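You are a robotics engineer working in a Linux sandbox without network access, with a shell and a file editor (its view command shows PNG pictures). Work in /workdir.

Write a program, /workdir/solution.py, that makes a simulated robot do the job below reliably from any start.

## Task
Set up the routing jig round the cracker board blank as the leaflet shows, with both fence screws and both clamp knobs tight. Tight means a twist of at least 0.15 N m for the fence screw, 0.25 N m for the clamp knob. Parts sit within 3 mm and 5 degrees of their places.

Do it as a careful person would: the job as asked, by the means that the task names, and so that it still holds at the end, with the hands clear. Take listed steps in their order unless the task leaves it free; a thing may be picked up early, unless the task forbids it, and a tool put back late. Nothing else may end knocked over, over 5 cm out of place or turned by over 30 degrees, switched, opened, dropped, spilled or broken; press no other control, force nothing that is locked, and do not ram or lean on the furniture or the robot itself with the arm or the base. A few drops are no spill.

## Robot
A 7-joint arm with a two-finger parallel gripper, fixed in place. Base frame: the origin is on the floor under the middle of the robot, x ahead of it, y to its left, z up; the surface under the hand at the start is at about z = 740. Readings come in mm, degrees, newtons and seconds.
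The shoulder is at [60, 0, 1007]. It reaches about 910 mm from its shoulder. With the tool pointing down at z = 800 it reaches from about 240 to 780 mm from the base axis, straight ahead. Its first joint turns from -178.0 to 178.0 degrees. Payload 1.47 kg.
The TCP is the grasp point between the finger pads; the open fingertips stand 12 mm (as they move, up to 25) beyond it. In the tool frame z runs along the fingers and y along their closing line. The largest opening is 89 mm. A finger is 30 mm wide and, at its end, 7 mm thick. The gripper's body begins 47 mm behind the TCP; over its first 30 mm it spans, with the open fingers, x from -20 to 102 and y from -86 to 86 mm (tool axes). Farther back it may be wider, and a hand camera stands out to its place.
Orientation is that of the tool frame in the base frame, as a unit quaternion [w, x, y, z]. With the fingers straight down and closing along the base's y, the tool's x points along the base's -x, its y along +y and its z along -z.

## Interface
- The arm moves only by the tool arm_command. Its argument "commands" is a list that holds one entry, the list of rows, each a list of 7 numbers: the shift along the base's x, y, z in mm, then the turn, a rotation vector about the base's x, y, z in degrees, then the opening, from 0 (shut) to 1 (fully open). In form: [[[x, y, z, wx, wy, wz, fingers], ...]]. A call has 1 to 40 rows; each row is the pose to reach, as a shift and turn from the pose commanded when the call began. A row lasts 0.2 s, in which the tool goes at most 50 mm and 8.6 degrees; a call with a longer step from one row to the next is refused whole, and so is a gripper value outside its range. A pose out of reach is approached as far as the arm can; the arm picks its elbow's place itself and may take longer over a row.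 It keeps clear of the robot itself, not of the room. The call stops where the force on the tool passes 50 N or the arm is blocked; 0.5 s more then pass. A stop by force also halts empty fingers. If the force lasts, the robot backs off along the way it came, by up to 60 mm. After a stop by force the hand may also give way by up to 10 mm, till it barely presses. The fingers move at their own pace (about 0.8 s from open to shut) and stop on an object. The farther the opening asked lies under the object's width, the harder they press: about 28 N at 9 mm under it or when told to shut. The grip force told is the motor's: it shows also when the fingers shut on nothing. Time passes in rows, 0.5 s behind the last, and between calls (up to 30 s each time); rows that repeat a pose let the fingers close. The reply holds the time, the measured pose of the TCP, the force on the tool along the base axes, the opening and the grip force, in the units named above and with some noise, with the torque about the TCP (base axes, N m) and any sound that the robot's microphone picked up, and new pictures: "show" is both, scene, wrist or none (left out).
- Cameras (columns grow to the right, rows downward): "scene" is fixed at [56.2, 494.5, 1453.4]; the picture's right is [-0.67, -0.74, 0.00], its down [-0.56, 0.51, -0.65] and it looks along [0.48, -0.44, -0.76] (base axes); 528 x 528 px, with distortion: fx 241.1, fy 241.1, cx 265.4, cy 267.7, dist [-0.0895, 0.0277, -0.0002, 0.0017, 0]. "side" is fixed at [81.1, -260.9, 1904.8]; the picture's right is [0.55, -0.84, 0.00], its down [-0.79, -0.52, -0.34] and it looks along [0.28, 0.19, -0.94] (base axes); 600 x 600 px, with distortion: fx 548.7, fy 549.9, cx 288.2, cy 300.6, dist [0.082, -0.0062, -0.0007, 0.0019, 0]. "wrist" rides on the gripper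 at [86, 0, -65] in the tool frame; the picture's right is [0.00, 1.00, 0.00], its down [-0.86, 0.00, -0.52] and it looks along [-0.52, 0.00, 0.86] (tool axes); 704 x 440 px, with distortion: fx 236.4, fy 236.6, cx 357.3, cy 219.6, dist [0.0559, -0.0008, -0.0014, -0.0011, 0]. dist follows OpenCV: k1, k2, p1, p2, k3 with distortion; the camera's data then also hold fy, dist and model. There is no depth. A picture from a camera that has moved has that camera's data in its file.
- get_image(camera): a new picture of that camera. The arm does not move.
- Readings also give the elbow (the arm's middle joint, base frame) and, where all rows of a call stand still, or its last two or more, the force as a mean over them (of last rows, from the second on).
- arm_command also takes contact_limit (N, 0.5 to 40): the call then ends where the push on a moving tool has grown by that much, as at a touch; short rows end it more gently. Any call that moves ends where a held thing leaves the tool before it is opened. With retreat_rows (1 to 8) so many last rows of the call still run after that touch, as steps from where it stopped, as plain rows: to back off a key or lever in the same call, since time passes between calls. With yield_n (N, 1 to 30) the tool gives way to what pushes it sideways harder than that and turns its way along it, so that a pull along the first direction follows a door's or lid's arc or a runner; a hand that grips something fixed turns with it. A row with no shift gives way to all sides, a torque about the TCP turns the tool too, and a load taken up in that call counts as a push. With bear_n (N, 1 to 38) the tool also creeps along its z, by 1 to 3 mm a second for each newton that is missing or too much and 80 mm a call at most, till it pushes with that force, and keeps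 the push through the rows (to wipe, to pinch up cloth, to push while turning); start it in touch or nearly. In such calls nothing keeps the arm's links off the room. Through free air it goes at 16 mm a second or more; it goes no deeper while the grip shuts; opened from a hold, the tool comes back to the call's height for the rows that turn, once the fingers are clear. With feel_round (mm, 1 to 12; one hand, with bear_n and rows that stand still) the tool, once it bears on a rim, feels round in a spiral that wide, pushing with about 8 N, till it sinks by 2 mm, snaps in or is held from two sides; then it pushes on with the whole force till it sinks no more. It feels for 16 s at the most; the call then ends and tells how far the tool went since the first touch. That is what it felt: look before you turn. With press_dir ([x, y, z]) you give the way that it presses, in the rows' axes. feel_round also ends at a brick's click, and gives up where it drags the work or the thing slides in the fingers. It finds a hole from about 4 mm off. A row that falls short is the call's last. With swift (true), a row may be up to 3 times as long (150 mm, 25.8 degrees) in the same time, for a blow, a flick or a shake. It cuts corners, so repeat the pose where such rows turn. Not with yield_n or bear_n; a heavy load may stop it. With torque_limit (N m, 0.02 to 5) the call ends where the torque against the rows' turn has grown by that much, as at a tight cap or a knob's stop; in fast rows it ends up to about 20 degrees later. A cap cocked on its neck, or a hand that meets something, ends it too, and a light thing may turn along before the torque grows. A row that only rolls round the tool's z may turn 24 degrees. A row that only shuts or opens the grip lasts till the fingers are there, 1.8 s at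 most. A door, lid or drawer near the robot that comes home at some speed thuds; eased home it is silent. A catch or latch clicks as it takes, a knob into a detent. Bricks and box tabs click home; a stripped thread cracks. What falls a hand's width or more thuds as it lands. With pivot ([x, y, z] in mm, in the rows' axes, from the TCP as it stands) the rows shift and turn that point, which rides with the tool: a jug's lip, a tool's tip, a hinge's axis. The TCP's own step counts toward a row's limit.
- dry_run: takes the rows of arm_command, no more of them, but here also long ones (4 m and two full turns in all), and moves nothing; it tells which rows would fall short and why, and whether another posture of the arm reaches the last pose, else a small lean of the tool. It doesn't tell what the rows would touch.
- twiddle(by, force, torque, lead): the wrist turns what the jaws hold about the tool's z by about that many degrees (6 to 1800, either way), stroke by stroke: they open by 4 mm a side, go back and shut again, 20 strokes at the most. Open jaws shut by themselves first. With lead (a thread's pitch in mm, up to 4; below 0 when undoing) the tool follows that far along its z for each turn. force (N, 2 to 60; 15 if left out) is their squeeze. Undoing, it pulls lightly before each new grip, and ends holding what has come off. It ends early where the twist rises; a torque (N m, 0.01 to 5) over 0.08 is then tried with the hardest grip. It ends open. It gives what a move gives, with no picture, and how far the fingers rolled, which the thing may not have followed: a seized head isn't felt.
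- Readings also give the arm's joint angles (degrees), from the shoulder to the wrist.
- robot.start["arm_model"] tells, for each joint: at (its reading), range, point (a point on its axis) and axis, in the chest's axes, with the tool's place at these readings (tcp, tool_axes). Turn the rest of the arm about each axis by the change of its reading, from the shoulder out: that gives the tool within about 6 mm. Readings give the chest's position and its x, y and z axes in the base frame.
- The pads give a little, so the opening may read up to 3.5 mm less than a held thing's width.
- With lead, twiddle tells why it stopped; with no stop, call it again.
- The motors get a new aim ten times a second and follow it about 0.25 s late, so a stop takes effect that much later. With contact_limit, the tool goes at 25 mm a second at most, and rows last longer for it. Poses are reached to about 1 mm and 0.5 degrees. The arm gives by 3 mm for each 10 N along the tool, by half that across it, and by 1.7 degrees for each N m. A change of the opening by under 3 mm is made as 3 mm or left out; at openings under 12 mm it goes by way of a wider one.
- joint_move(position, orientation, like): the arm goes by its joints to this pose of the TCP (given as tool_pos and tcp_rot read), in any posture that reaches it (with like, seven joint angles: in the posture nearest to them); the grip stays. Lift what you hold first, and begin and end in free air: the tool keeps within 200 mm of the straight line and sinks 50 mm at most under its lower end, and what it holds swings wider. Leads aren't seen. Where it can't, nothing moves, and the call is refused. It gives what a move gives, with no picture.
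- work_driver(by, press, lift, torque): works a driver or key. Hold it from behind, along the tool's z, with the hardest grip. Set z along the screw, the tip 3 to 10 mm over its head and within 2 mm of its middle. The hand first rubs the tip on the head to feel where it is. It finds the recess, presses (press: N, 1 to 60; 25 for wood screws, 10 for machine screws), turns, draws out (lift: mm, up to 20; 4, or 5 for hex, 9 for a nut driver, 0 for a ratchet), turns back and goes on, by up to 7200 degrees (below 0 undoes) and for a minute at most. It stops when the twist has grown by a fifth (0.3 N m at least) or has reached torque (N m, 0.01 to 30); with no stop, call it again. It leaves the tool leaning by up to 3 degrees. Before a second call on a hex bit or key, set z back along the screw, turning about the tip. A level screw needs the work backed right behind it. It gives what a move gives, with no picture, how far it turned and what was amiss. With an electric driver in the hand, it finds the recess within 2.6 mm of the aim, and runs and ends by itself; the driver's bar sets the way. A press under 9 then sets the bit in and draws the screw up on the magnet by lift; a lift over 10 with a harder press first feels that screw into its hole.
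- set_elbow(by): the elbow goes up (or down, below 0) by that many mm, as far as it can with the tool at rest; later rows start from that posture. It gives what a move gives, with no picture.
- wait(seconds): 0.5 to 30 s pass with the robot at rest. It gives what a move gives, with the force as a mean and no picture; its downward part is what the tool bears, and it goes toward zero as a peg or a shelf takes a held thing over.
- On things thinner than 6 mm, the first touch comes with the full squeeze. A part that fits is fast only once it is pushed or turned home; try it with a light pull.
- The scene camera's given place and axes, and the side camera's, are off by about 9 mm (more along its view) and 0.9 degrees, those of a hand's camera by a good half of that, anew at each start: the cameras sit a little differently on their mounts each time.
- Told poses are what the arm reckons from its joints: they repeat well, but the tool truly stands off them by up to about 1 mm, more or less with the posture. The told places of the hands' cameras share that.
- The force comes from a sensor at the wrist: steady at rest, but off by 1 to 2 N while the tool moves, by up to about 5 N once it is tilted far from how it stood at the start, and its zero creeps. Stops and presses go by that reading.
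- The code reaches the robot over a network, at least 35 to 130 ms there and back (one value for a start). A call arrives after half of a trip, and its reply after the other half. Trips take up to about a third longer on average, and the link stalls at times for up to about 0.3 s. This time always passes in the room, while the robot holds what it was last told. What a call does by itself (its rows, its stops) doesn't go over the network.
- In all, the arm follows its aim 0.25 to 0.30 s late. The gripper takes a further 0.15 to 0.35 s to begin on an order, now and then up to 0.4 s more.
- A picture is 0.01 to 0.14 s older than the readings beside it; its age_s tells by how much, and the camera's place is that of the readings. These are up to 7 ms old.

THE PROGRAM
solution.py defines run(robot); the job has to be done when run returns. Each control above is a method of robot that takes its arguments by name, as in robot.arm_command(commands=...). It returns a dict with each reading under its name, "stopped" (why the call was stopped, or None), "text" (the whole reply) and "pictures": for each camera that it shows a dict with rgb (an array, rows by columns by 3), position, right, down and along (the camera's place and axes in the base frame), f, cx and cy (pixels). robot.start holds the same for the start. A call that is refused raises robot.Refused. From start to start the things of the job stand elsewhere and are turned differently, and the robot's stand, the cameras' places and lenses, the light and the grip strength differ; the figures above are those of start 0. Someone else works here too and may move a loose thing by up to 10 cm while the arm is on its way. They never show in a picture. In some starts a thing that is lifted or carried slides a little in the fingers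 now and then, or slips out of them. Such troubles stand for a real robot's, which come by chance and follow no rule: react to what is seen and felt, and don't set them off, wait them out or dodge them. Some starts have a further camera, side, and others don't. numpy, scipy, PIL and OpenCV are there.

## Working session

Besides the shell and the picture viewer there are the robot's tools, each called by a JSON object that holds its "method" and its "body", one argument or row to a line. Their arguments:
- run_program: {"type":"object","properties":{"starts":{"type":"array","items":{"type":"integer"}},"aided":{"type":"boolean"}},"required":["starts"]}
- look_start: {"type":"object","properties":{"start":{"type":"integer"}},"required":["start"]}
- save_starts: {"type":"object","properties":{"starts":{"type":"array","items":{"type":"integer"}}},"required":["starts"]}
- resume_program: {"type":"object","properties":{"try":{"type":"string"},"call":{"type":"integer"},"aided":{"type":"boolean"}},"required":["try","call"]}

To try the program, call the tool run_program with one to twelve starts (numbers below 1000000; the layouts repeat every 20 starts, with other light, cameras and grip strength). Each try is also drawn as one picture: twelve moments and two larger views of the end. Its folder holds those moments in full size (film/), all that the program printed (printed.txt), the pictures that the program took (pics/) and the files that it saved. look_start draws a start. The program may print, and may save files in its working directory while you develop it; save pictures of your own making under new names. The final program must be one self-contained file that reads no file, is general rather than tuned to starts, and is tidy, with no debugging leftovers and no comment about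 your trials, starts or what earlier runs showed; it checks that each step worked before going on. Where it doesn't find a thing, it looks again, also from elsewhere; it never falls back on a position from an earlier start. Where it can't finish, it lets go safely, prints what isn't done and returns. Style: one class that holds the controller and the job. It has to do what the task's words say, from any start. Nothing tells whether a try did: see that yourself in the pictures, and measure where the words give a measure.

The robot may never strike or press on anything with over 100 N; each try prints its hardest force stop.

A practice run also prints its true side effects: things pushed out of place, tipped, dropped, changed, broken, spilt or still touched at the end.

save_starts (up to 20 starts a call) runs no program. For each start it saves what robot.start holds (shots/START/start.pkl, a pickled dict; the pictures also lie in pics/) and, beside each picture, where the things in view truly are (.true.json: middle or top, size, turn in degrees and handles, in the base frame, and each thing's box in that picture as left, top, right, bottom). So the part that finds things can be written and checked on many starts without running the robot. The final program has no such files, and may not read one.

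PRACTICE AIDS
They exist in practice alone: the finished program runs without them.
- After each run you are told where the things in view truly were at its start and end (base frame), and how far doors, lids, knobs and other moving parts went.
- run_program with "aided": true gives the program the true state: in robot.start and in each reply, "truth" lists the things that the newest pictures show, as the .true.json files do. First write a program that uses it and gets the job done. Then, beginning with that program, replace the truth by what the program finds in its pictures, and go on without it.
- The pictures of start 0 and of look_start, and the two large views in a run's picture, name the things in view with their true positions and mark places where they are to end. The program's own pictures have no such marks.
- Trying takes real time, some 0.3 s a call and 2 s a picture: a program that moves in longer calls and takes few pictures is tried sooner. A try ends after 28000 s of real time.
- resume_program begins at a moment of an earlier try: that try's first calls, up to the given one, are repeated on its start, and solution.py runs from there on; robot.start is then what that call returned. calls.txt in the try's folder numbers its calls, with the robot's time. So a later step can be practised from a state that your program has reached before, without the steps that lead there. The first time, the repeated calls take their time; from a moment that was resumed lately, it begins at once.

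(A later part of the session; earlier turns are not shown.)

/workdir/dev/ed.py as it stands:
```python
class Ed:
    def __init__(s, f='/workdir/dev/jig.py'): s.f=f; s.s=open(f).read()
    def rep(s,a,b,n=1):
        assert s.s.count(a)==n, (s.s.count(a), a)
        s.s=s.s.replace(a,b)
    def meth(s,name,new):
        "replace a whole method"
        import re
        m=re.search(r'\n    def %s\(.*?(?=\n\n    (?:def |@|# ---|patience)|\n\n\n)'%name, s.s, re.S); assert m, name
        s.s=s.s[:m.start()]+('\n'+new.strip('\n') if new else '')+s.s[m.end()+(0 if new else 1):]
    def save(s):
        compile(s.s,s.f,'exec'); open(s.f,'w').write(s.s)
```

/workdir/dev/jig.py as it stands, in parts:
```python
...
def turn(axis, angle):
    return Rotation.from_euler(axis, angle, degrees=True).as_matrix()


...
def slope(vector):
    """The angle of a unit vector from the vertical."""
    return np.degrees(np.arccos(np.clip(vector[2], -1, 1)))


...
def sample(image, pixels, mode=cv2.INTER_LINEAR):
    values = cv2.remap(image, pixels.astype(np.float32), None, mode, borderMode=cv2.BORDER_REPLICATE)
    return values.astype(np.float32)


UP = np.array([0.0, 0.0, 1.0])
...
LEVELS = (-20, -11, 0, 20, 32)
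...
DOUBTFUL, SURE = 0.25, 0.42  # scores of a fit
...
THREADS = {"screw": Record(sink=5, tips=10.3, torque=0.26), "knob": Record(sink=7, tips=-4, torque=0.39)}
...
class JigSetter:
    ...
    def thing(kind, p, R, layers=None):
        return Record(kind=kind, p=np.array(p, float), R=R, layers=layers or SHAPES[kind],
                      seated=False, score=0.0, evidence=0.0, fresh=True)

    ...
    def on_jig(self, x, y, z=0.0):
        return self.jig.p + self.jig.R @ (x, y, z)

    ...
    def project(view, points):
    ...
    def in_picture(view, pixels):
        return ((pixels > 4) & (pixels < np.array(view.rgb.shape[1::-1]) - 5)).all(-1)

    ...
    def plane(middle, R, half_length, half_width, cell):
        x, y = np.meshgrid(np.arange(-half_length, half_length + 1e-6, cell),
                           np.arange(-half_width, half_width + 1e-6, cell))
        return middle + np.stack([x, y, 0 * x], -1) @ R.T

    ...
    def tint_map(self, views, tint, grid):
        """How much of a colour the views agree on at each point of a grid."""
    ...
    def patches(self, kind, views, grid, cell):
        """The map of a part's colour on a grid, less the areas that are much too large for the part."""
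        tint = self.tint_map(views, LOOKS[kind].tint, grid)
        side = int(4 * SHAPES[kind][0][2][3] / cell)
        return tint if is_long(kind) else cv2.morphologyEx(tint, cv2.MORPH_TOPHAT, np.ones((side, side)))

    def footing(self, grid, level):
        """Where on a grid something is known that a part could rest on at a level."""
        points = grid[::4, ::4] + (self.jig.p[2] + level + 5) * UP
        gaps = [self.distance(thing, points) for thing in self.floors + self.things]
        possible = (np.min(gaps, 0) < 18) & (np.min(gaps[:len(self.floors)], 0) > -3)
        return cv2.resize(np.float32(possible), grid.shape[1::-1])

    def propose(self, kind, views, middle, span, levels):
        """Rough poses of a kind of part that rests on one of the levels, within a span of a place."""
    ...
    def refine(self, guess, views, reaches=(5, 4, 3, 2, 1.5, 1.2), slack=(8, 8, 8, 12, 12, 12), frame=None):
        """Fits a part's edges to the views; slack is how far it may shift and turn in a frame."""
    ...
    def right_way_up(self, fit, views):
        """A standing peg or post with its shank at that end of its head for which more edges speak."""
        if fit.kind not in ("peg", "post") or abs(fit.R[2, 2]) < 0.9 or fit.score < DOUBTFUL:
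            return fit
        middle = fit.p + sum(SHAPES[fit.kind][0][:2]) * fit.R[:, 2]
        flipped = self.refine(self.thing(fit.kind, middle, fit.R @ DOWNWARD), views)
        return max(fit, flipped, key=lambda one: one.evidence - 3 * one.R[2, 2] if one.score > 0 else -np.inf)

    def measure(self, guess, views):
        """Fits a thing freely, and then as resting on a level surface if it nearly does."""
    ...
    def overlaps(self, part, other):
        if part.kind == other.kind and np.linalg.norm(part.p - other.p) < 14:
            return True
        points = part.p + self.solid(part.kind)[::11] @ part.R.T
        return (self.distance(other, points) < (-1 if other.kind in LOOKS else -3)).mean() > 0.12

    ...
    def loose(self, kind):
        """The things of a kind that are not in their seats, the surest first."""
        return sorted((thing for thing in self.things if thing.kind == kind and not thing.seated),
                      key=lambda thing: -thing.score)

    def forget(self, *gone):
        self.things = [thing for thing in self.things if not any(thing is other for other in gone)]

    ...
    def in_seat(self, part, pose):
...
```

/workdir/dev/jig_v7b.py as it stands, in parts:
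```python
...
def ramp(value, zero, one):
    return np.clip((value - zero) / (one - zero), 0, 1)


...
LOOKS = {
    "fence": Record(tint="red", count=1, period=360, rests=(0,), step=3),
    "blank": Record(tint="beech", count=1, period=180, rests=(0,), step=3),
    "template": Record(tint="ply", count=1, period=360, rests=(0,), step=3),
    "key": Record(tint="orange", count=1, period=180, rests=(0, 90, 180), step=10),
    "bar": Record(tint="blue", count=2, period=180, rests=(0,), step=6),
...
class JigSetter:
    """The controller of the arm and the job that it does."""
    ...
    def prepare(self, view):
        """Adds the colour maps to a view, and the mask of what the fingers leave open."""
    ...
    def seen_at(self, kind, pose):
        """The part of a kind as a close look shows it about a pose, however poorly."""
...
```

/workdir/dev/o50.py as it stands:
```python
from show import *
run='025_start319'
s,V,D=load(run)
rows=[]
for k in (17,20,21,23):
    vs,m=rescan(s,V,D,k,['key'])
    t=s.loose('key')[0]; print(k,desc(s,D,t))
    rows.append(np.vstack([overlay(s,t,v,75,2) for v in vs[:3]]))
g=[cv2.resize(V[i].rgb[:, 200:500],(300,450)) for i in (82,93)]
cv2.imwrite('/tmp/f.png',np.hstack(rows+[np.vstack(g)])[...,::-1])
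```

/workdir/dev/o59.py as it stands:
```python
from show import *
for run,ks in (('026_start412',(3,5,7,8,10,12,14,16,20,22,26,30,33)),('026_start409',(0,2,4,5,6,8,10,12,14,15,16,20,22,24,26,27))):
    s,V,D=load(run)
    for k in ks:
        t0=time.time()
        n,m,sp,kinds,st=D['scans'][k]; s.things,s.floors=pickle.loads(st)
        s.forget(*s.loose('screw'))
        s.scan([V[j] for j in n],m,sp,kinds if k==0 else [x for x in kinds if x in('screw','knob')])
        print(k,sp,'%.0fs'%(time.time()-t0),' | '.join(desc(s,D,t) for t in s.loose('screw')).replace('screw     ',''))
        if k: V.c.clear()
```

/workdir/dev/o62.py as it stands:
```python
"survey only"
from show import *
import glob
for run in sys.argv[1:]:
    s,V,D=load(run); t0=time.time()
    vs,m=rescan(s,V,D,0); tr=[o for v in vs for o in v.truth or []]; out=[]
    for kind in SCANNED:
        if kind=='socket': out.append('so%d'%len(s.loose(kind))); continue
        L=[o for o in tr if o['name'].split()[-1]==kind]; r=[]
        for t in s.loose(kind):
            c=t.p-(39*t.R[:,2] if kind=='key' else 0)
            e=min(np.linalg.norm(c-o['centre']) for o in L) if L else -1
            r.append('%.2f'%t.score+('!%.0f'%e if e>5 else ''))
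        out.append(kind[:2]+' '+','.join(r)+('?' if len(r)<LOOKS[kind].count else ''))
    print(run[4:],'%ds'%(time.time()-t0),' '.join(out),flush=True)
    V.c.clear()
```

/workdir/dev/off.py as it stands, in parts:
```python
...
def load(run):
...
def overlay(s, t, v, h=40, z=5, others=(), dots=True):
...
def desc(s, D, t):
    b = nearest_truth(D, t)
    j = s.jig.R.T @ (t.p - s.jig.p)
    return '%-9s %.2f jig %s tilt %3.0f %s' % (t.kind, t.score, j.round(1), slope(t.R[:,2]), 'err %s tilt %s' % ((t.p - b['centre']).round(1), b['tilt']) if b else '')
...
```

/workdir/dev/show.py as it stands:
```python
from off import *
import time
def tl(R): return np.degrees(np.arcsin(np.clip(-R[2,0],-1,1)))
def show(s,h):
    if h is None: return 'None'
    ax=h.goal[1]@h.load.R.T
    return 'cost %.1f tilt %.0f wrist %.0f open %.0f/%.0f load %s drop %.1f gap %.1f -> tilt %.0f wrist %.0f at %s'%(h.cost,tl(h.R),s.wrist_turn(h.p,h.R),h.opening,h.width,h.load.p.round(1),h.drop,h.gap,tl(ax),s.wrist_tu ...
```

```bash
cd /workdir/dev; cat > e5.py <<'EOF'
from ed import Ed
e=Ed()
e.rep('''        for twin in twins:
''','''        if LOOKS[part.kind].tint == "dark":  # shadows are dark too, but their edges are soft
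            inside, outside = (colour[row, best + 4 + i].max(1) + 10 for i in (-3, 3))
            trust *= np.where(outer, ramp(np.log(outside / inside), 0.05, 0.35), 1)
        for twin in twins:
''')
e.save()
EOF
python e5.py; cat > o65.py <<'EOF'
"seen_at replay, old against new"
from show import *
import jig_v7b
for run in sys.argv[1:]:
    s,V,D=load(run); out=[]
    o=jig_v7b.JigSetter.__new__(jig_v7b.JigSetter); o.__dict__.update(s.__dict__); o.cache={}
    for n,kind,pose,st in D['seens']:
        if kind not in('screw','knob'): continue
        r=[]
        for x in (o,s):
            x.things,x.floors=pickle.loads(st)
            vs=[V[n],V[n+1]]
            for v in vs: x.prepare(v)
            x.look_at=lambda *a,**k: vs
            f=x.seen_at(kind,pose); r.append(f)
        tr=[t for v in vs for t in v.truth or [] if t['name'].split()[-1]==kind]
        c=min(tr,key=lambda t:np.linalg.norm(f.p-t['centre']))['centre'] if tr else f.p
        out.append('%s %.2f>%.2f e%.1f>%.1f'%(kind[:2],r[0].score,r[1].score,np.linalg.norm(r[0].p-c),np.linalg.norm(r[1].p-c)))
        V.c.clear()
    print(run[4:],' | '.join(out),flush=True)
EOF
time python o65.py $(cd ../runs; ls -d 026_*); time python o59.py
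```

```text
start400 sc 0.59>0.47 e2.0>1.8 | sc 0.50>0.49 e3.6>0.6 | sc 0.78>0.80 e0.2>0.2 | sc 0.49>0.44 e1.1>0.9 | kn 0.72>0.71 e0.9>0.9 | kn 0.69>0.71 e1.0>1.1 | kn 0.71>0.68 e0.9>0.9 | kn 0.76>0.72 e1.4>1.5
start401 sc 0.77>0.81 e2.2>2.1 | sc 0.66>0.65 e4.8>4.7 | sc 0.47>0.39 e1.6>1.5 | sc 0.55>0.44 e1.2>0.9 | kn 0.72>0.70 e1.7>1.8 | kn 0.68>0.71 e2.1>2.1 | kn 0.69>0.69 e1.3>1.3 | kn 0.76>0.71 e2.0>2.1
start405 sc 0.57>0.63 e1.7>1.7 | sc 0.49>0.48 e1.2>1.0 | sc 0.44>0.38 e1.8>1.7 | sc 0.50>0.41 e1.6>1.2 | kn 0.68>0.64 e1.7>1.8 | kn 0.67>0.69 e2.0>2.1 | kn 0.69>0.64 e1.8>1.8 | kn 0.70>0.67 e2.8>2.8
start407 sc 0.44>0.39 e1.9>1.6 | sc 0.52>0.53 e3.6>1.0 | sc 0.70>0.58 e1.3>1.5 | sc 0.55>0.46 e4.0>1.2 | kn 0.75>0.69 e0.9>1.2 | kn 0.70>0.69 e1.9>2.0 | kn 0.75>0.70 e1.6>1.7 | kn 0.72>0.67 e2.1>2.1
start409 sc 0.60>0.47 e2.2>2.1 | sc 0.56>0.51 e0.9>1.0 | sc 0.44>0.38 e1.0>0.8 | sc 0.48>0.40 e1.2>1.0
start411 sc 0.64>0.47 e1.6>0.9 | sc 0.64>0.60 e2.4>1.5 | sc 0.50>0.50 e1.2>1.3 | sc 0.53>0.47 e1.2>1.0 | kn 0.75>0.76 e0.8>0.8 | kn 0.75>0.72 e1.4>1.4 | kn 0.79>0.73 e0.9>1.3 | kn 0.74>0.71 e1.6>1.6
start412 sc 0.41>0.42 e1.9>1.9 | sc 0.52>0.51 e1.0>0.8
start414 sc 0.56>0.59 e1.1>1.1 | sc 0.63>0.59 e4.8>4.9 | sc 0.73>0.75 e1.1>1.1 | sc 0.50>0.44 e1.8>1.5 | kn 0.68>0.63 e1.0>1.0 | kn 0.56>0.51 e1.7>1.6 | kn 0.65>0.64 e1.5>1.6 | kn 0.70>0.66 e2.4>2.4
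start416 sc 0.58>0.43 e1.8>1.6 | sc 0.52>0.55 e2.0>2.0 | sc 0.39>0.39 e2.3>2.4 | sc 0.46>0.51 e2.0>2.2 | kn 0.63>0.56 e1.8>1.9 | kn 0.56>0.56 e1.7>1.7 | kn 0.66>0.60 e1.7>2.2 | kn 0.66>0.61 e3.2>3.3
start417 sc 0.65>0.51 e0.8>0.6 | sc 0.61>0.51 e1.3>1.4 | sc 0.64>0.55 e1.4>1.5 | sc 0.53>0.45 e0.7>0.9 | kn 0.70>0.72 e1.3>1.2 | kn 0.68>0.62 e1.4>1.3 | kn 0.70>0.72 e1.8>1.8 | kn 0.68>0.70 e1.9>1.9
start418 sc 0.61>0.45 e1.3>0.7 | sc 0.68>0.47 e4.6>1.5 | sc 0.63>0.49 e1.4>1.2 | sc 0.46>0.39 e1.0>1.1 | kn 0.73>0.72 e1.9>2.0 | kn 0.75>0.70 e2.3>2.5 | kn 0.74>0.69 e2.2>2.2 | kn 0.78>0.71 e2.6>2.7
start419 sc 0.58>0.41 e2.6>2.5 | sc 0.61>0.57 e4.4>4.4 | sc 0.46>0.42 e1.5>1.4 | sc 0.61>0.61 e4.1>4.1 | kn 0.73>0.72 e1.0>1.1 | kn 0.70>0.71 e1.3>1.3 | kn 0.76>0.74 e0.2>0.2 | kn 0.70>0.67 e1.5>1.6
3 (200, 200) 1s 0.74 jig [  1.4 -51.1   5.6] tilt  83 err [-0.6 -0.2  0.1] tilt 83
5 (160, 160) 1s 
7 (70, 70) 1s 
8 (160, 160) 1s 
10 (160, 160) 1s 
12 (160, 160) 1s 
14 (160, 160) 1s 0.29 jig [377.6  61.3   8. ] tilt 110 err [100.  117.6  13.5] tilt 83
16 (160, 160) 1s 
20 (160, 160) 1s 
22 (160, 160) 1s 0.38 jig [468.3  45.3  25.6] tilt  83 err [84.  26.9 31.1] tilt 83
26 (160, 160) 1s 
30 (160, 160) 1s 
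33 (600, 270) 10s 0.63 jig [  1.  -51.1   5.6] tilt  83 err [-0.5  0.3  0.1] tilt 83
0 (600, 250) 32s 0.65 jig [513.  -16.3  -5.4] tilt  83 err [1.6 1.1 0.7] tilt 83 | 0.58 jig [464.7  71.2  -5.4] tilt  83 err [1.2 1.1 0.7] tilt 83
2 (70, 70) 1s 0.70 jig [512.7 -17.   -5.4] tilt  83 err [0.9 0.7 0.7] tilt 83
4 (70, 70) 1s 
5 (70, 70) 1s 
6 (160, 160) 1s 0.57 jig [462.8  44.2  17.4] tilt  83 err [-19.2 -16.7  23.5] tilt 83
8 (160, 160) 1s 0.63 jig [463.7  71.3  -5.4] tilt  83 err [0.5 1.9 0.7] tilt 83
10 (160, 160) 1s 
12 (160, 160) 1s 
14 (160, 160) 1s 0.33 jig [490.1 -92.8  -5. ] tilt  61 err [-68.6 -37.    1.1] tilt 83
15 (70, 70) 2s 
16 (70, 70) 2s 
20 (160, 160) 1s 0.47 jig [304.2 -52.3  -5.4] tilt  83 err [-199.6   27.     0.7] tilt 83
22 (160, 160) 1s 0.29 jig [321.5 -98.7  -5.4] tilt  83 err [-192.2   77.9    0.7] tilt 83
24 (160, 160) 1s 0.32 jig [454.4  28.5  25.6] tilt  83 err [-36.2 -21.9  31.7] tilt 83
26 (160, 160) 1s 0.68 jig [464.6  70.8  -5.4] tilt  83 err [0.9 0.9 0.7] tilt 83
27 (70, 70) 1s 0.76 jig [464.6  70.9  -5.4] tilt  83 err [0.9 0.9 0.7] tilt 83
real	0m38.089s
user	0m38.152s
sys	0m0.333s

real	1m6.789s
user	1m7.027s
sys	0m0.998s
```

```bash
cd /workdir/dev; cat > o66.py <<'EOF'
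"seen_at replay: choice by score against evidence; and an empty hole"
from show import *
for run in sys.argv[1:]:
    s,V,D=load(run); out=[]; first=True
    for n,kind,pose,st in D['seens']:
        if kind!='screw': continue
        s.things,s.floors=pickle.loads(st); views=[V[n],V[n+1]]
        s.forget(*[t for t in s.loose(kind) if np.linalg.norm(t.p-pose[0])<15])
        fit=lambda p:[s.refine(s.thing(kind,p+r*UP,pose[1]),views,(3,2,1.5,1.2),(3,3,5,4,4,8)) for r in (0,4,-4)]
        F=fit(pose[0])
        tr=[t for v in views for t in v.truth or [] if t['name'].split()[-1]==kind]
        c=min(tr,key=lambda t:np.linalg.norm(pose[0]-t['centre']))['centre']
        a=max(F,key=lambda f:f.score); b=max(F,key=lambda f:f.score*np.sqrt(f.evidence*0+1) if 0 else f.evidence)
        out.append('%.2f %.1f/%.2f %.1f'%(a.score,a.p[2]-c[2],b.score,b.p[2]-c[2]))
        if first:
            e=max(fit(s.on_jig(-45,57,16)),key=lambda f:f.score); out.append('EMPTY %.2f %s'%(e.score,s.in_seat(e,(s.on_jig(-45,57,16),np.eye(3))))); first=False
        V.c.clear()
    print(run[4:],' | '.join(out),flush=True)
EOF
time python o66.py $(cd ../runs; ls -d 026_* 025_*)
```

```text
start302 0.40 -0.8/0.40 -0.8 | EMPTY 0.04 True | 0.61 -3.9/0.53 -0.2 | 0.40 -0.5/0.39 -0.4 | 0.60 -3.7/0.41 -0.1
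start303 0.40 -1.2/0.38 -1.2 | EMPTY 0.04 False | 0.55 -0.9/0.53 -0.6 | 0.62 -1.1/0.62 -1.1 | 0.47 -0.4/0.47 -0.4
start304 0.40 -1.2/0.40 -1.2 | EMPTY 0.06 True | 0.45 -1.1/0.45 -1.1 | 0.55 -1.8/0.55 -1.8 | 0.49 -2.9/0.44 -0.6
start306 0.50 -0.5/0.50 -0.5 | EMPTY 0.00 True | 0.47 -0.4/0.47 -0.4 | 0.44 -1.1/0.44 -1.0 | 0.43 -0.2/0.43 -0.2
start308 0.52 -1.6/0.52 -1.6 | EMPTY 0.00 True | 0.57 -1.9/0.54 -1.3 | 0.79 -2.1/0.79 -2.2 | 0.46 -1.2/0.45 -1.0
start310 0.49 -0.5/0.49 -0.5 | EMPTY 0.07 False | 0.47 -0.3/0.47 -0.3 | 0.51 -0.2/0.51 -0.2 | 0.57 -1.0/0.56 -1.0 | 0.47 -0.5/0.47 -0.5
start313 0.80 -1.6/0.77 -1.7 | EMPTY 0.00 False | 0.48 -1.4/0.47 -0.8 | 0.76 -1.3/0.76 -1.3 | 0.40 -0.2/0.40 -0.2
start314 0.66 -0.7/0.66 -0.7 | EMPTY 0.00 True | 0.50 -1.0/0.50 -0.2 | 0.78 -1.0/0.78 -0.9 | 0.41 -0.1/0.41 -0.1
start315 0.50 -0.6/0.50 -0.6 | EMPTY 0.03 True | 0.64 -4.1/0.55 -0.5 | 0.61 -0.8/0.60 -0.7 | 0.53 -0.8/0.49 -0.6
start319 0.50 -1.3/0.50 -1.3 | EMPTY 0.06 True | 0.60 -1.0/0.56 -0.7
start400 0.47 -0.1/0.47 -0.1 | EMPTY 0.08 True | 0.49 0.3/0.49 0.3 | 0.80 -0.1/0.80 -0.1 | 0.44 0.4/0.44 0.4
start401 0.81 -2.1/0.79 -2.2 | EMPTY 0.00 False | 0.65 -4.4/0.48 -0.7 | 0.39 -1.3/0.39 -1.3 | 0.44 -0.8/0.44 -0.8
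start405 0.63 -1.6/0.62 -1.5 | EMPTY 0.00 True | 0.48 -0.8/0.48 -0.8 | 0.38 -1.6/0.38 -1.6 | 0.41 -1.1/0.41 -1.1
start407 0.39 -1.0/0.38 -1.0 | EMPTY 0.06 True | 0.53 -0.8/0.49 -0.4 | 0.58 -0.8/0.58 -0.8 | 0.46 -0.7/0.43 -0.4
start409 0.47 0.3/0.47 0.2 | EMPTY 0.05 False | 0.51 0.1/0.48 0.3 | 0.38 -0.5/0.38 -0.5 | 0.40 0.3/0.40 0.3
start411 0.47 -0.8/0.46 -0.8 | EMPTY 0.03 True | 0.60 -1.1/0.57 -0.8 | 0.50 -0.7/0.50 -0.8 | 0.47 -0.8/0.47 -0.8
start412 0.42 -1.3/0.41 -1.2 | EMPTY 0.00 True | 0.51 -0.5/0.51 -0.5
start414 0.59 -0.3/0.57 -0.3 | EMPTY 0.00 True | 0.59 -3.9/0.51 -0.2 | 0.75 -0.1/0.75 -0.1 | 0.44 -0.4/0.44 -0.4
start416 0.43 -1.3/0.43 -1.3 | EMPTY 0.07 True | 0.55 -1.9/0.46 -1.3 | 0.39 -2.2/0.39 -2.2 | 0.51 -2.0/0.38 -1.2
start417 0.51 -0.5/0.51 -0.5 | EMPTY 0.01 True | 0.51 -0.8/0.50 -0.2 | 0.55 -0.5/0.55 -0.5 | 0.45 0.0/0.45 0.0
start418 0.45 -0.5/0.45 -0.5 | EMPTY 0.08 False | 0.47 -1.0/0.45 -0.9 | 0.49 -1.1/0.49 -1.1 | 0.39 -0.4/0.39 -0.4
start419 0.41 0.8/0.41 0.8 | EMPTY 0.08 True | 0.57 -3.3/0.40 0.5 | 0.42 0.3/0.42 0.3 | 0.61 -2.9/0.49 0.9
real	0m8.131s
user	0m8.183s
sys	0m0.209s
```

```bash
cd /workdir/dev; cat > o67.py <<'EOF'
"seen_at replay, all kinds: choice by score against evidence"
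from show import *
R={}
for run in sys.argv[1:]:
    s,V,D=load(run)
    for n,kind,pose,st in D['seens']:
        if kind=='key': continue
        s.things,s.floors=pickle.loads(st); views=[V[n],V[n+1]]
        s.forget(*[t for t in s.loose(kind) if np.linalg.norm(t.p-pose[0])<15])
        F=[s.refine(s.thing(kind,pose[0]+r*UP,turn('z',sp)@pose[1]),views,(3,2,1.5,1.2),(3,3,5,4,4,8)) for r in (0,4,-4) for sp in range(0,60 if kind=='knob' else 1,15)]
        tr=[t for v in views for t in v.truth or [] if t['name'].split()[-1]==kind]
        if not tr: continue
        c=min(tr,key=lambda t:np.linalg.norm(pose[0]-t['centre']))['centre']
        if np.linalg.norm(pose[0]-c)>8: print(run,kind,'absent',[round(f.score,2) for f in F]); continue
        a=max(F,key=lambda f:f.score); b=max(F,key=lambda f:f.evidence if f.score>0 else -1e9)
        R.setdefault(kind,[]).append([x for f in (a,b) for x in (f.score,np.linalg.norm((f.p-pose[0])[:2]),f.p[2]-pose[0][2],f.p[2]-c[2],slope(f.R[:,2]))])
        V.c.clear()
for k,r in R.items():
    r=np.array(r); print(k,len(r))
    for o in (0,5): print('    score %.2f..%.2f xy<%.1f dz %.1f..%.1f  ez %.1f..%.1f tilt<%.1f'%(r[:,o].min(),np.median(r[:,o]),r[:,o+1].max(),r[:,o+2].min(),r[:,o+2].max(),r[:,o+3].min(),r[:,o+3].max(),r[:,o+4].max()))
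EOF
time python o67.py $(cd ../runs; ls -d 026_* 025_*)
```

```text
025_start313 peg absent [np.float64(0.57), np.float64(0.57), np.float64(0.67)]
025_start315 blank absent [np.float64(0.07), np.float64(0.07), np.float64(0.07)]
fence 22
    score 0.69..0.83 xy<0.5 dz -1.4..0.5  ez -1.8..0.3 tilt<1.5
    score 0.69..0.83 xy<0.5 dz -1.4..0.5  ez -1.8..0.3 tilt<1.5
screw 85
    score 0.38..0.49 xy<2.1 dz -3.8..0.6  ez -4.4..0.8 tilt<5.0
    score 0.38..0.47 xy<2.0 dz -1.8..0.7  ez -2.2..0.9 tilt<5.0
peg 59
    score 0.60..0.79 xy<0.9 dz -2.0..0.6  ez -2.7..0.3 tilt<6.4
    score 0.60..0.77 xy<0.9 dz -2.0..1.2  ez -2.5..1.0 tilt<7.3
blank 19
    score 0.30..0.82 xy<1.4 dz -3.0..-0.3  ez -3.1..-0.2 tilt<8.1
    score 0.28..0.82 xy<1.4 dz -3.5..-0.3  ez -3.6..-0.2 tilt<8.1
template 19
    score 0.65..0.84 xy<1.2 dz -2.0..-0.9  ez -2.9..-1.3 tilt<1.6
    score 0.61..0.83 xy<1.2 dz -2.0..0.2  ez -2.9..-0.1 tilt<1.6
post 38
    score 0.67..0.75 xy<2.2 dz -0.7..1.2  ez -1.7..0.9 tilt<3.6
    score 0.67..0.75 xy<2.2 dz -0.7..1.2  ez -1.7..0.9 tilt<3.6
bar 38
    score 0.50..0.72 xy<1.5 dz -2.6..0.2  ez -3.2..0.2 tilt<7.0
    score 0.50..0.72 xy<1.2 dz -2.1..0.1  ez -2.5..0.2 tilt<7.0
knob 76
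    score 0.51..0.67 xy<0.9 dz -2.5..-0.1  ez -3.0..0.1 tilt<3.7
    score 0.51..0.67 xy<0.9 dz -2.5..-0.0  ez -3.0..0.1 tilt<3.8
real	0m57.688s
user	0m57.420s
sys	0m0.692s
```

```bash
cd /workdir/dev; cat > e6.py <<'EOF'
from ed import Ed
e=Ed()
e.rep('''        best = self.right_way_up(max(fits, key=lambda fit: fit.score), views)
''','''        best = max(fits, key=lambda fit: (fit.score > DOUBTFUL, fit.evidence if kind in THREADS else fit.score))
        best = self.right_way_up(best, views)
''')
e.rep("if part.score > 0.33 and self.in_seat","if part.score > 0.3 and self.in_seat")
e.rep("and -3.5 - sink < miss[2] < 3.5","and -4.5 - sink < miss[2] < 3.5")
e.save()
EOF
python e6.py; cd ..; grep -h "seen_at.*\(blank\|bar\)" runs/02[56]_*/ev.txt | awk '{ if ($0 ~ / t[4-9] y| t[1-9][0-9] y/) print }' | cut -c1-200; grep -l "seen_at.*blank 0.3" runs/02[56]_*/ev.txt; grep -h -A3 "seen_at.*blank 0.[0-4]" runs/02[56]_*/ev.txt | cut -c1-200; grep -h -A2 "seen_at.*bar.* t[5-9] y" runs/02[56]_*/ev.txt | cut -c1-200
```

```text
#915 1607s  seen_at 12 bar 0.59 [-175.8  -13.9   40.1] t6 y0.1 err [ 0.1  0.6 -0.1] t0 miss [0.2 1.1 0.1]
#719 1301s  seen_at 8 blank 0.83 [  0.3 -16.1   9.3] t8 y-180.0 err [-0.2 -1.8 -0.9] t0 miss [ 0.3 -1.1 -0.7]
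#972 1676s  seen_at 13 bar 0.59 [176.  -15.6  39.5] t7 y-0.1 err [-0.3 -2.2 -1.4] t0 miss [ 0.  -0.6 -0.5]
#1043 1843s  seen_at 14 bar 0.53 [-176.2  -14.9   40. ] t4 y-0.9 err [-0.3 -1.1 -0.4] t0 miss [-0.2  0.1  0. ]
#1101 1933s  seen_at 15 bar 0.72 [175.4 -14.2  37.9] t4 y0.2 err [ 0.1  0.4 -2.5] t0 miss [-0.6  0.8 -2.1]
#981 1748s  seen_at 13 bar 0.78 [-176.1  -15.1   38.8] t4 y-0.1 err [ 0.3 -0.1 -1.8] t0 miss [-0.1 -0.1 -1.2]
#887 1480s  seen_at 12 bar 0.69 [-176.4  -13.5   39.9] t6 y0.1 err [ 0.7  0.7 -0.2] t0 miss [-0.4  1.5 -0.1]
#1024 1731s  seen_at 13 bar 0.75 [175.4 -15.6  40.1] t4 y0.2 err [-0.9  0.8 -0.1] t0 miss [-0.6 -0.6  0.1]
#981 1754s  seen_at 13 bar 0.72 [175.8 -15.2  39.9] t4 y-0.6 err [-0.8 -1.9 -0. ] t0 miss [-0.2 -0.2 -0.1]
#848 1490s  seen_at 8 blank 0.30 [ -0.  -14.9   7. ] t4 y0.0 err [-0.5 -1.  -3.1] t0 miss [-0.   0.1 -3. ]
runs/026_start418/ev.txt
#666 1216s  seen_at 8 blank 0.07 [ -0.7 -14.2   9.6] t1 y0.1 err [  32.3 -394.4    9.9] t0 miss [-0.7  0.8 -0.4]
#683 1244s   scan 13 [-0. 30.  0.] (600, 270) fence: blank:0.69 template:0.67 key:0.85 bar:0.82,0.80 knob:0.81,0.65 post:0.65,0.59 peg: screw: socket:0.85,0.83,0.82,0.81,0.80,0.72,0.56
#690 1286s  inspect 14 blank 0.81 [-395.   -45.6   -1. ] t0 y0.6 err [ 0.8 -0.2 -0.7] t0
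#690 1286s   take cost 23.1 tilt -0 wr -121 open 80/64 load [-0.   0.  18.2] drop 12.7 gap 8.5 -> tilt -0 wr -72 [  0. -15.  10.]
--
#848 1490s  seen_at 8 blank 0.30 [ -0.  -14.9   7. ] t4 y0.0 err [-0.5 -1.  -3.1] t0 miss [-0.   0.1 -3. ]
#855 1500s  inspect 17 blank 0.81 [ -0.1 -15.6  10. ] t0 y0.1 err [-1.2 -1.  -0.1] t0
#855 1500s == template [ 0.  -9.5 26. ] 2729s real
#862 1514s  inspect 18 template 0.67 [-395.3   77.7    6. ] t0 y-0.1 err [-0.2 -0.9 -1.1] t0
#915 1607s  seen_at 12 bar 0.59 [-175.8  -13.9   40.1] t6 y0.1 err [ 0.1  0.6 -0.1] t0 miss [0.2 1.1 0.1]
#922 1617s  inspect 16 bar 0.58 [-175.8  -14.5   40. ] t0 y0.1 err [-0.4  0.2 -0.3] t0
#922 1617s == bar [176. -15.  40.] 2055s real
--
#972 1676s  seen_at 13 bar 0.59 [176.  -15.6  39.5] t7 y-0.1 err [-0.3 -2.2 -1.4] t0 miss [ 0.  -0.6 -0.5]
#979 1686s  inspect 22 bar 0.58 [177.3 -14.7  40. ] t0 y-0.1 err [ 1.2 -2.5 -0.8] t0
#979 1686s == knob [-176.  -15.   68.] 2064s real
--
#887 1480s  seen_at 12 bar 0.69 [-176.4  -13.5   39.9] t6 y0.1 err [ 0.7  0.7 -0.2] t0 miss [-0.4  1.5 -0.1]
#894 1490s  inspect 15 bar 0.65 [-175.9  -14.5   40. ] t0 y0.2 err [-0.3  0.2 -0.2] t0
#894 1490s == bar [176. -15.  40.] 2744s real
```

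```bash
cd /workdir/dev; timeout 570 python o55.py 026_start418 026_start407 025_start319
```

```text
026_start418 73s 42 fe1 bl1 te1 ke1 ba2 kn2 po2 pe3 sc2 so7 BAD [] low []
026_start407 71s 34 fe1 bl1 te1 ke1 ba2 kn2 po2 pe3 sc2 so7 BAD [] low []
025_start319 187s 34 fe1 bl1 te1 ke1 ba2 kn2 po2 pe3 sc2 so7 BAD ['0:screw 0.44 e967 t102/83', '20:key 0.48 e6 t90/90'] low []
```

```bash
cd /workdir/dev; cat > o68.py <<'EOF'
from show import *
s,V,D=load('025_start319')
n,m,sp,kinds,st=D['scans'][1]; s.things,s.floors=pickle.loads(st)
n,m,sp,kinds,_=D['scans'][0]
s.forget(*s.loose('screw')); vs=[V[j] for j in n]
for g in s.propose('screw',vs,m,sp,LEVELS[:3]):
    f=s.measure(g,vs)
    if f.score>0.15: print('   guess',desc(s,D,g)[14:50],'->',desc(s,D,f))
print({(tuple(o['centre']),o['tilt'],o['yaw']) for v in vs for o in v.truth or [] if 'screw' in o['name']})
L=[o for v in vs for o in v.truth or [] if 'screw' in o['name']]
rows=[]
pad=lambda L: np.hstack(L+[L[0]*0]*(6-len(L)))
for c in {tuple(o['centre']) for o in L}:
    t=s.thing('screw',c,np.eye(3)); print(s.jig.R.T@(t.p-s.jig.p))
    ok=[v for v in vs if s.in_picture(v,s.project(v,t.p)) and sample(v.open,s.project(v,t.p)[None,None])[0,0]>0]
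    rows.append(pad([overlay(s,t,v,25,5,dots=False) for v in sorted(ok,key=lambda v:np.linalg.norm(v.eye-t.p))[:6]]))
cv2.imwrite('/tmp/a.png',np.vstack(rows)[...,::-1])
EOF
time python o68.py; grep -h "scan 0" ../runs/025_start319/ev.txt | cut -c1-250; cat mock.py | head -20 | cut -c1-160
```

```text
   guess  jig [-502.    93.5   17. ] tilt   0 -> screw     0.19 jig [-506.2   90.6   18. ] tilt  14 err [145.1 508.5  12.8] tilt 83
   guess  jig [167.  189.5   6. ] tilt   0 er -> screw     0.41 jig [166.3 193.7   4.9] tilt   9 err [ 137.8 -119.8   -6.3] tilt 0
   guess  jig [ 444.5 -158.5    6. ] tilt   0 -> screw     0.17 jig [ 445.8 -160.1    5.2] tilt   7 err [ 8.7 -8.2 11. ] tilt 83
   guess  jig [-319.    93.5   17. ] tilt   0 -> screw     0.25 jig [-316.7   99.3   18.5] tilt  26 err [154.3 318.9  13.4] tilt 83
   guess  jig [ 435.5 -166.    -5.4] tilt  83 -> screw     0.67 jig [ 435.5 -166.7   -5.4] tilt  83 err [2.  2.2 0.4] tilt 83
   guess  jig [-494.5  105.5    5.6] tilt  83 -> screw     0.44 jig [-495.8  109.1    2.4] tilt 102 err [163.7 498.1  -2.8] tilt 83
   guess  jig [-506.5   93.5    5.6] tilt  83 -> screw     0.20 jig [-509.7   96.3    6.1] tilt  89 err [150.9 512.    0.9] tilt 83
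   guess  jig [-317.5  104.     5.6] tilt  83 -> screw     0.31 jig [-317.3  107.6    5.6] tilt  83 err [162.6 319.6   0.5] tilt 83
   guess  jig [-391.   105.5    5.6] tilt  83 -> screw     0.33 jig [-390.7  108.5    5.6] tilt  83 err [163.3 393.    0.5] tilt 83
   guess  jig [-397.   105.5    5.6] tilt  83 -> screw     0.36 jig [-398.3  110.5   -0.5] tilt 100 err [165.3 400.6  -5.7] tilt 83
{((343.0, -582.0, 754.0), 83, 77.0), ((591.0, -614.0, 754.0), 83, -67.0)}
[ 437.63 -168.79   -5.81]
[470.22  79.13  -5.81]
#41 67s   scan 0 [ 0. 10.  0.] (600, 250) fence:0.67 blank:0.62 template:0.45 key:0.62 bar:0.71,0.71 knob:0.74,0.46 post:0.53,0.49 peg:0.71,0.71,0.63 screw:0.70 socket:0.79,0.77,0.74,0.65,0.62,0.48
"kinematic dry run of the whole job on a logged scene (no contacts, no pictures)"
import sys, os, time
from show import *
exec(open('/workdir/dev/dbg.py').read().split('CAP =')[0]); CAP=1e9
os.makedirs("/tmp/m%d"%os.getpid()); os.chdir("/tmp/m%d"%os.getpid())
class Mock:
    class Refused(Exception): pass
    def __init__(m,start): m.start=start
    def rep(m,stopped=None):
        s=m.s; j=s.inverse(m.p,m.R)
        if j is None: s.say('   out of easy reach',s.J(m.p))
        return {'tool_pos':m.p,'tcp_rot':np.roll(Rotation.from_matrix(m.R).as_quat(),1),'joint angles':s.joints if j is None else j,'width':m.w,'wrist_force':[0
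    def arm_command(m,commands,**o):
        import json; json.dumps([commands,o]); rows=np.array(commands[0]); assert 1<=len(rows)<=40,len(rows)
        d=np.diff(np.vstack([np.zeros(7),rows]),axis=0); assert np.linalg.norm(d[:,:3],axis=1).max()<=50
        Rs=[np.eye(3)]+[rotation(r[3:6]) for r in rows]; a=max(angle_between(x,y) for x,y in zip(Rs,Rs[1:]))
        assert a<=8.6 or (a<=24 and abs(m.R[2,2])>0.999),a
        r=rows[-1]; m.p=m.p+r[:3]; m.R=rotation(r[3:6])@m.R
        m.w=max(r[6]*89,m.obj) if r[6]==0 else r[6]*89
        if r[6]>0: m.T=0
real	0m5.735s
user	0m5.818s
sys	0m0.279s
```

View /tmp/a.png

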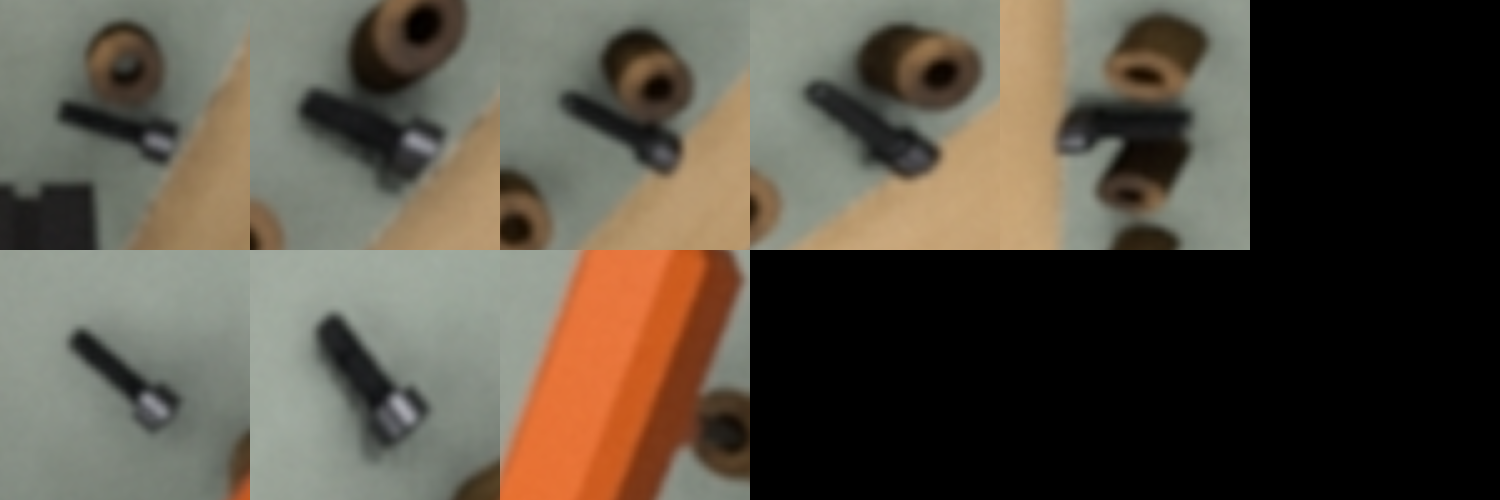

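```bash
cd /workdir/dev; cat > e7.py <<'EOF'
from ed import Ed
e=Ed()
e.rep('''            for row, column in peaks[np.argsort(-best[tuple(peaks.T)])][:2 * LOOKS[kind].count + 2]:
''','''            spare = 10 if kind == "screw" else 2  # narrow shadows answer like screws
            for row, column in peaks[np.argsort(-best[tuple(peaks.T)])][:2 * LOOKS[kind].count + spare]:
''')
e.save()
EOF
python e7.py; timeout 570 python o62.py 025_start319 026_start419 026_start405 025_start308 025_start302 025_start303 025_start304 025_start306 025_start310 025_start313 025_start315
```

```text
start319 42s fe 0.67 bl 0.62 te 0.45 ke 0.70 ba 0.71,0.71 kn 0.74,0.49 po 0.53,0.49 pe 0.71,0.71,0.63 sc 0.67,0.44!967 so7
start419 39s fe 0.75 bl 0.63 te 0.56 ke 0.83 ba 0.76,0.71 kn 0.81,0.52 po 0.55,0.48!11 pe 0.80,0.79,0.66 sc 0.69,0.50 so7
start405 46s fe 0.76 bl 0.68 te 0.58 ke 0.83 ba 0.69,0.66 kn 0.74,0.65 po 0.53,0.51 pe 0.77,0.75,0.63 sc 0.50,0.39!790 so7
start308 42s fe 0.66 bl 0.69 te 0.48 ke 0.71 ba 0.68,0.66 kn 0.71,0.65 po 0.46,0.39!10 pe 0.70,0.64,0.62 sc 0.59,0.43 so7
start302 44s fe 0.84 bl 0.70 te 0.56 ke 0.85 ba 0.77,0.75 kn 0.81,0.61 po 0.61,0.59 pe 0.82,0.77,0.63 sc 0.68,0.67 so7
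start303 46s fe 0.74 bl 0.64 te 0.58 ke 0.81 ba 0.77,0.76 kn 0.78,0.75 po 0.67,0.55 pe 0.79,0.73,0.64 sc 0.70,0.67 so7
start304 50s fe 0.76 bl 0.66 te 0.60 ke 0.78 ba 0.77,0.75 kn 0.77,0.77 po 0.58,0.53 pe 0.77,0.77,0.70 sc 0.70,0.47 so7
start306 46s fe 0.76 bl 0.80 te 0.58 ke 0.77 ba 0.74,0.68 kn 0.73,0.56 po 0.56,0.40!10 pe 0.79,0.67,0.59 sc 0.61,0.59 so7
start310 45s fe 0.79 bl 0.70 te 0.59 ke 0.85 ba 0.74,0.74 kn 0.74,0.73 po 0.60,0.55 pe 0.78,0.69,0.56 sc 0.67,0.36!818 so7
start313 41s fe 0.66 bl 0.60 te 0.52 ke 0.76 ba 0.68,0.62 kn 0.71,0.69 po 0.57,0.55 pe 0.74,0.71,0.61 sc 0.58,0.54 so7
start315 45s fe 0.81 bl 0.69 te 0.57 ke 0.87 ba 0.80,0.79 kn 0.78,0.53 po 0.62,0.59 pe 0.80,0.76,0.64 sc 0.72,0.66 so7
```

```bash
cd /workdir/dev; tail -12 mock.py | cut -c1-200; head -5 o44.py o47.py o50.py o54.py | cut -c1-160; sed -n 1,40p dbg.py | cut -c1-200
```

```text
        t=s.thing(kind,*pose); t.score=0.8; return t
def scene(run):
    s0,V,D=load(run); r=Mock(D['start']); s=M(r); r.s=s
    s.jig=s0.jig; s.mount=s0.mount; s.things,s.floors=pickle.loads(D['scans'][1][4])
    r.p,r.R=s.overhead(); r.w=0; r.obj=0; r.T=0; s.note(r.rep()); return s
if __name__=='__main__':
  for run in sys.argv[1:]:
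    s=scene(run); t=time.time()
    for kind,seats in STEPS:
        try: s.do_step(kind,seats)
        except Stuck as e: s.stats.append('STUCK:'+str(e))
    s.park(); print(run,'%ds'%(time.time()-t),' '.join(s.stats)); os.system('grep -E "drive .*arc|reach|failed|FAILED" ev.txt | cut -c1-120 | head -6; cp ev.txt /tmp/ev_'+run+'.txt')
==> o44.py <==
from show import *
rows=[]
for run,k in (('024_start210',7),('024_start219',10),('024_start214',14),('024_start208',17),('024_start214',8),('024_start202',9)):
    s,V,D=load(run); vs,m=rescan(s,V,D,k,['key'])
    o=[o for v in vs for o in v.truth if 'key' in o['name']][0]; c=np.array(o['centre'])

==> o47.py <==
from show import *
import time
for run,k in (('024_start210',7),('024_start219',10),('024_start214',14),('024_start208',17),('024_start214',8),('024_start202',9)):
    s,V,D=load(run); vs,m=rescan(s,V,D,k,['key'])
    t=s.loose('key')[0]; h=s.loose('key holder')[0]

==> o50.py <==
from show import *
run='025_start319'
s,V,D=load(run)
rows=[]
for k in (17,20,21,23):

==> o54.py <==
from show import *
s,V,D=load('025_start313')
for k in (9,10,11,8,17):
    vs,m=rescan(s,V,D,k,['peg']); print(k,[desc(s,D,t) for t in s.loose('peg') if np.linalg.norm(t.p-m)<60])
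n,kind,pose,st=D['seens'][5]; s.things,s.floors=pickle.loads(st); s.look_at=lambda *a:[V[n],V[n+1]]; print(desc(s,D,s.seen_at(kind,pose)))


import pickle, time, traceback
np.set_printoptions(suppress=True, precision=1, linewidth=200)
def tl(R): return np.degrees(np.arcsin(np.clip(-R[2, 0], -1, 1)))
class Count:
    def __init__(s, robot): s.r = robot; s.n = 0; s.start = robot.start; s.Refused = robot.Refused; s.refused = []
    def __getattr__(s, k):
        def f(**a):
            s.n += 1
            try: return getattr(s.r, k)(**a)
            except s.Refused as e:
                s.refused.append(str(e)[:70]); raise
        return f
class Dbg(JigSetter):
    def __init__(s, robot):
        s.T = {}; s.log = []; s.t0 = time.time(); s.scans = []; s.now = []; s.gauges = []; s.ev = open('ev.txt', 'w', buffering=1); s.plans = []
        s.stats = []; s.seens = []
        super().__init__(Count(robot))
    def say(s, *a): print('#%d %ds' % (s.robot.n, s.reply.get('clock', 0)), *a, file=s.ev)
    def J(s, p): return (s.jig.R.T @ (p - s.jig.p)).round(1)
    def note(s, r):
        if r.get('truth') and r.get('pictures'): s.now = r['truth']
        super().note(r)
        if r.get('stopped') and 'as much as was asked' not in r['stopped']: s.say('   STOP', r['stopped'], s.force)
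        if 'twid' in r.get('text', '') or 'rolled' in r.get('text', ''): s.say('   TW', ' | '.join(l for l in r['text'].split('\n') if 'roll' in l or 'stop' in l or 'sound' in l), s.J(s.p), 'j7', s.jo
        elif 'sound' in r.get('text', ''): s.say('   SOUND', [l for l in r['text'].split('\n') if 'sound' in l])
        return r
    def snap(s):
        v = super().snap(); v.n = len(s.log)
        s.log.append({k: x for k, x in vars(v).items() if k not in ('tints', 'smooth', 'open', 'rgb')})
        s.log[-1]['truth'] = s.reply.get('truth')
        return v
    def state(s): return pickle.dumps((s.things, s.floors))
    def scan(s, views, middle, span, kinds):
        s.scans.append(([v.n for v in views], middle, span, list(kinds), s.state()))
        super().scan(views, middle, span, kinds)
        if span[0] > 100: s.say('  scan', len(s.scans) - 1, s.J(middle), span, ' '.join('%s:%s' % (k, ','.join('%.2f' % t.score for t in s.loose(k))) for k in kinds))
    def err(s, t, back=3):
        L = [o for v in s.log[-back:] for o in v['truth'] or [] if o['name'].split()[-1] == t.kind]
```

```bash
cd /workdir/dev; cat > o69.py <<'EOF'
from show import *
rows=[]
for run in ('025_start319','026_start405','025_start310'):
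    s,V,D=load(run)
    n,m,sp,kinds,st=D['scans'][1]; s.things,s.floors=pickle.loads(st)
    n,m,sp,kinds,_=D['scans'][0]
    s.forget(*s.loose('screw')); vs=[V[j] for j in n]
    G=s.propose('screw',vs,m,sp,LEVELS[:3]); F=[s.measure(g,vs) for g in G]
    L={(tuple(o['centre']),o['tilt']) for v in vs for o in v.truth or [] if 'screw' in o['name']}
    ims=[]
    for c,tilt in L:
        print(run,s.jig.R.T@(c-s.jig.p),tilt,[(i,desc(s,D,f)[10:50],[x.kind for x in s.things+s.floors if s.overlaps(f,x)]) for i,(g,f) in enumerate(zip(G,F)) if np.linalg.norm(g.p-c)<20])
        gr=s.plane(np.array(c),s.jig.R,45,45,1.5)
        a=s.tint_map(vs,'dark',gr); b=s.patches('screw',vs,gr,1.5); f=s.footing(s.plane(np.array(c)*(1,1,0),s.jig.R,45,45,1.5),-11)
        ims+=[cv2.resize(np.uint8(255*x),(240,240),interpolation=cv2.INTER_NEAREST) for x in (a,b,f)]
    rows.append(np.hstack(ims+[ims[0]*0]*(6-len(ims))))
cv2.imwrite('/tmp/a.png',np.vstack(rows))
EOF
time python o69.py
```

```text
025_start319 [470.22  79.13  -5.81] 83 [(27, '0.39 jig [468.5  79.5  -5.4] tilt  83 er', [])]
025_start319 [ 437.63 -168.79   -5.81] 83 [(4, '0.17 jig [ 445.8 -160.1    5.2] tilt   7', ['socket']), (14, '0.67 jig [ 435.5 -166.7   -5.4] tilt  83', [])]
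026_start405 [449.88  81.17  -5.31] 83 [(14, '0.50 jig [448.5  81.2  -5.4] tilt  83 er', [])]
026_start405 [ 529.6  -154.92    6.69] 0 [(0, '0.50 jig [ 528.7 -154.6    6. ] tilt   0', [])]
025_start310 [ 476.09 -131.9    -5.56] 83 [(14, '0.67 jig [ 476.3 -132.9   -5.4] tilt  83', [])]
025_start310 [ 515.07 -159.93    6.44] 0 [(2, '0.48 jig [ 515.1 -160.     6. ] tilt   0', [])]
real	0m19.619s
user	0m19.488s
sys	0m0.867s
```

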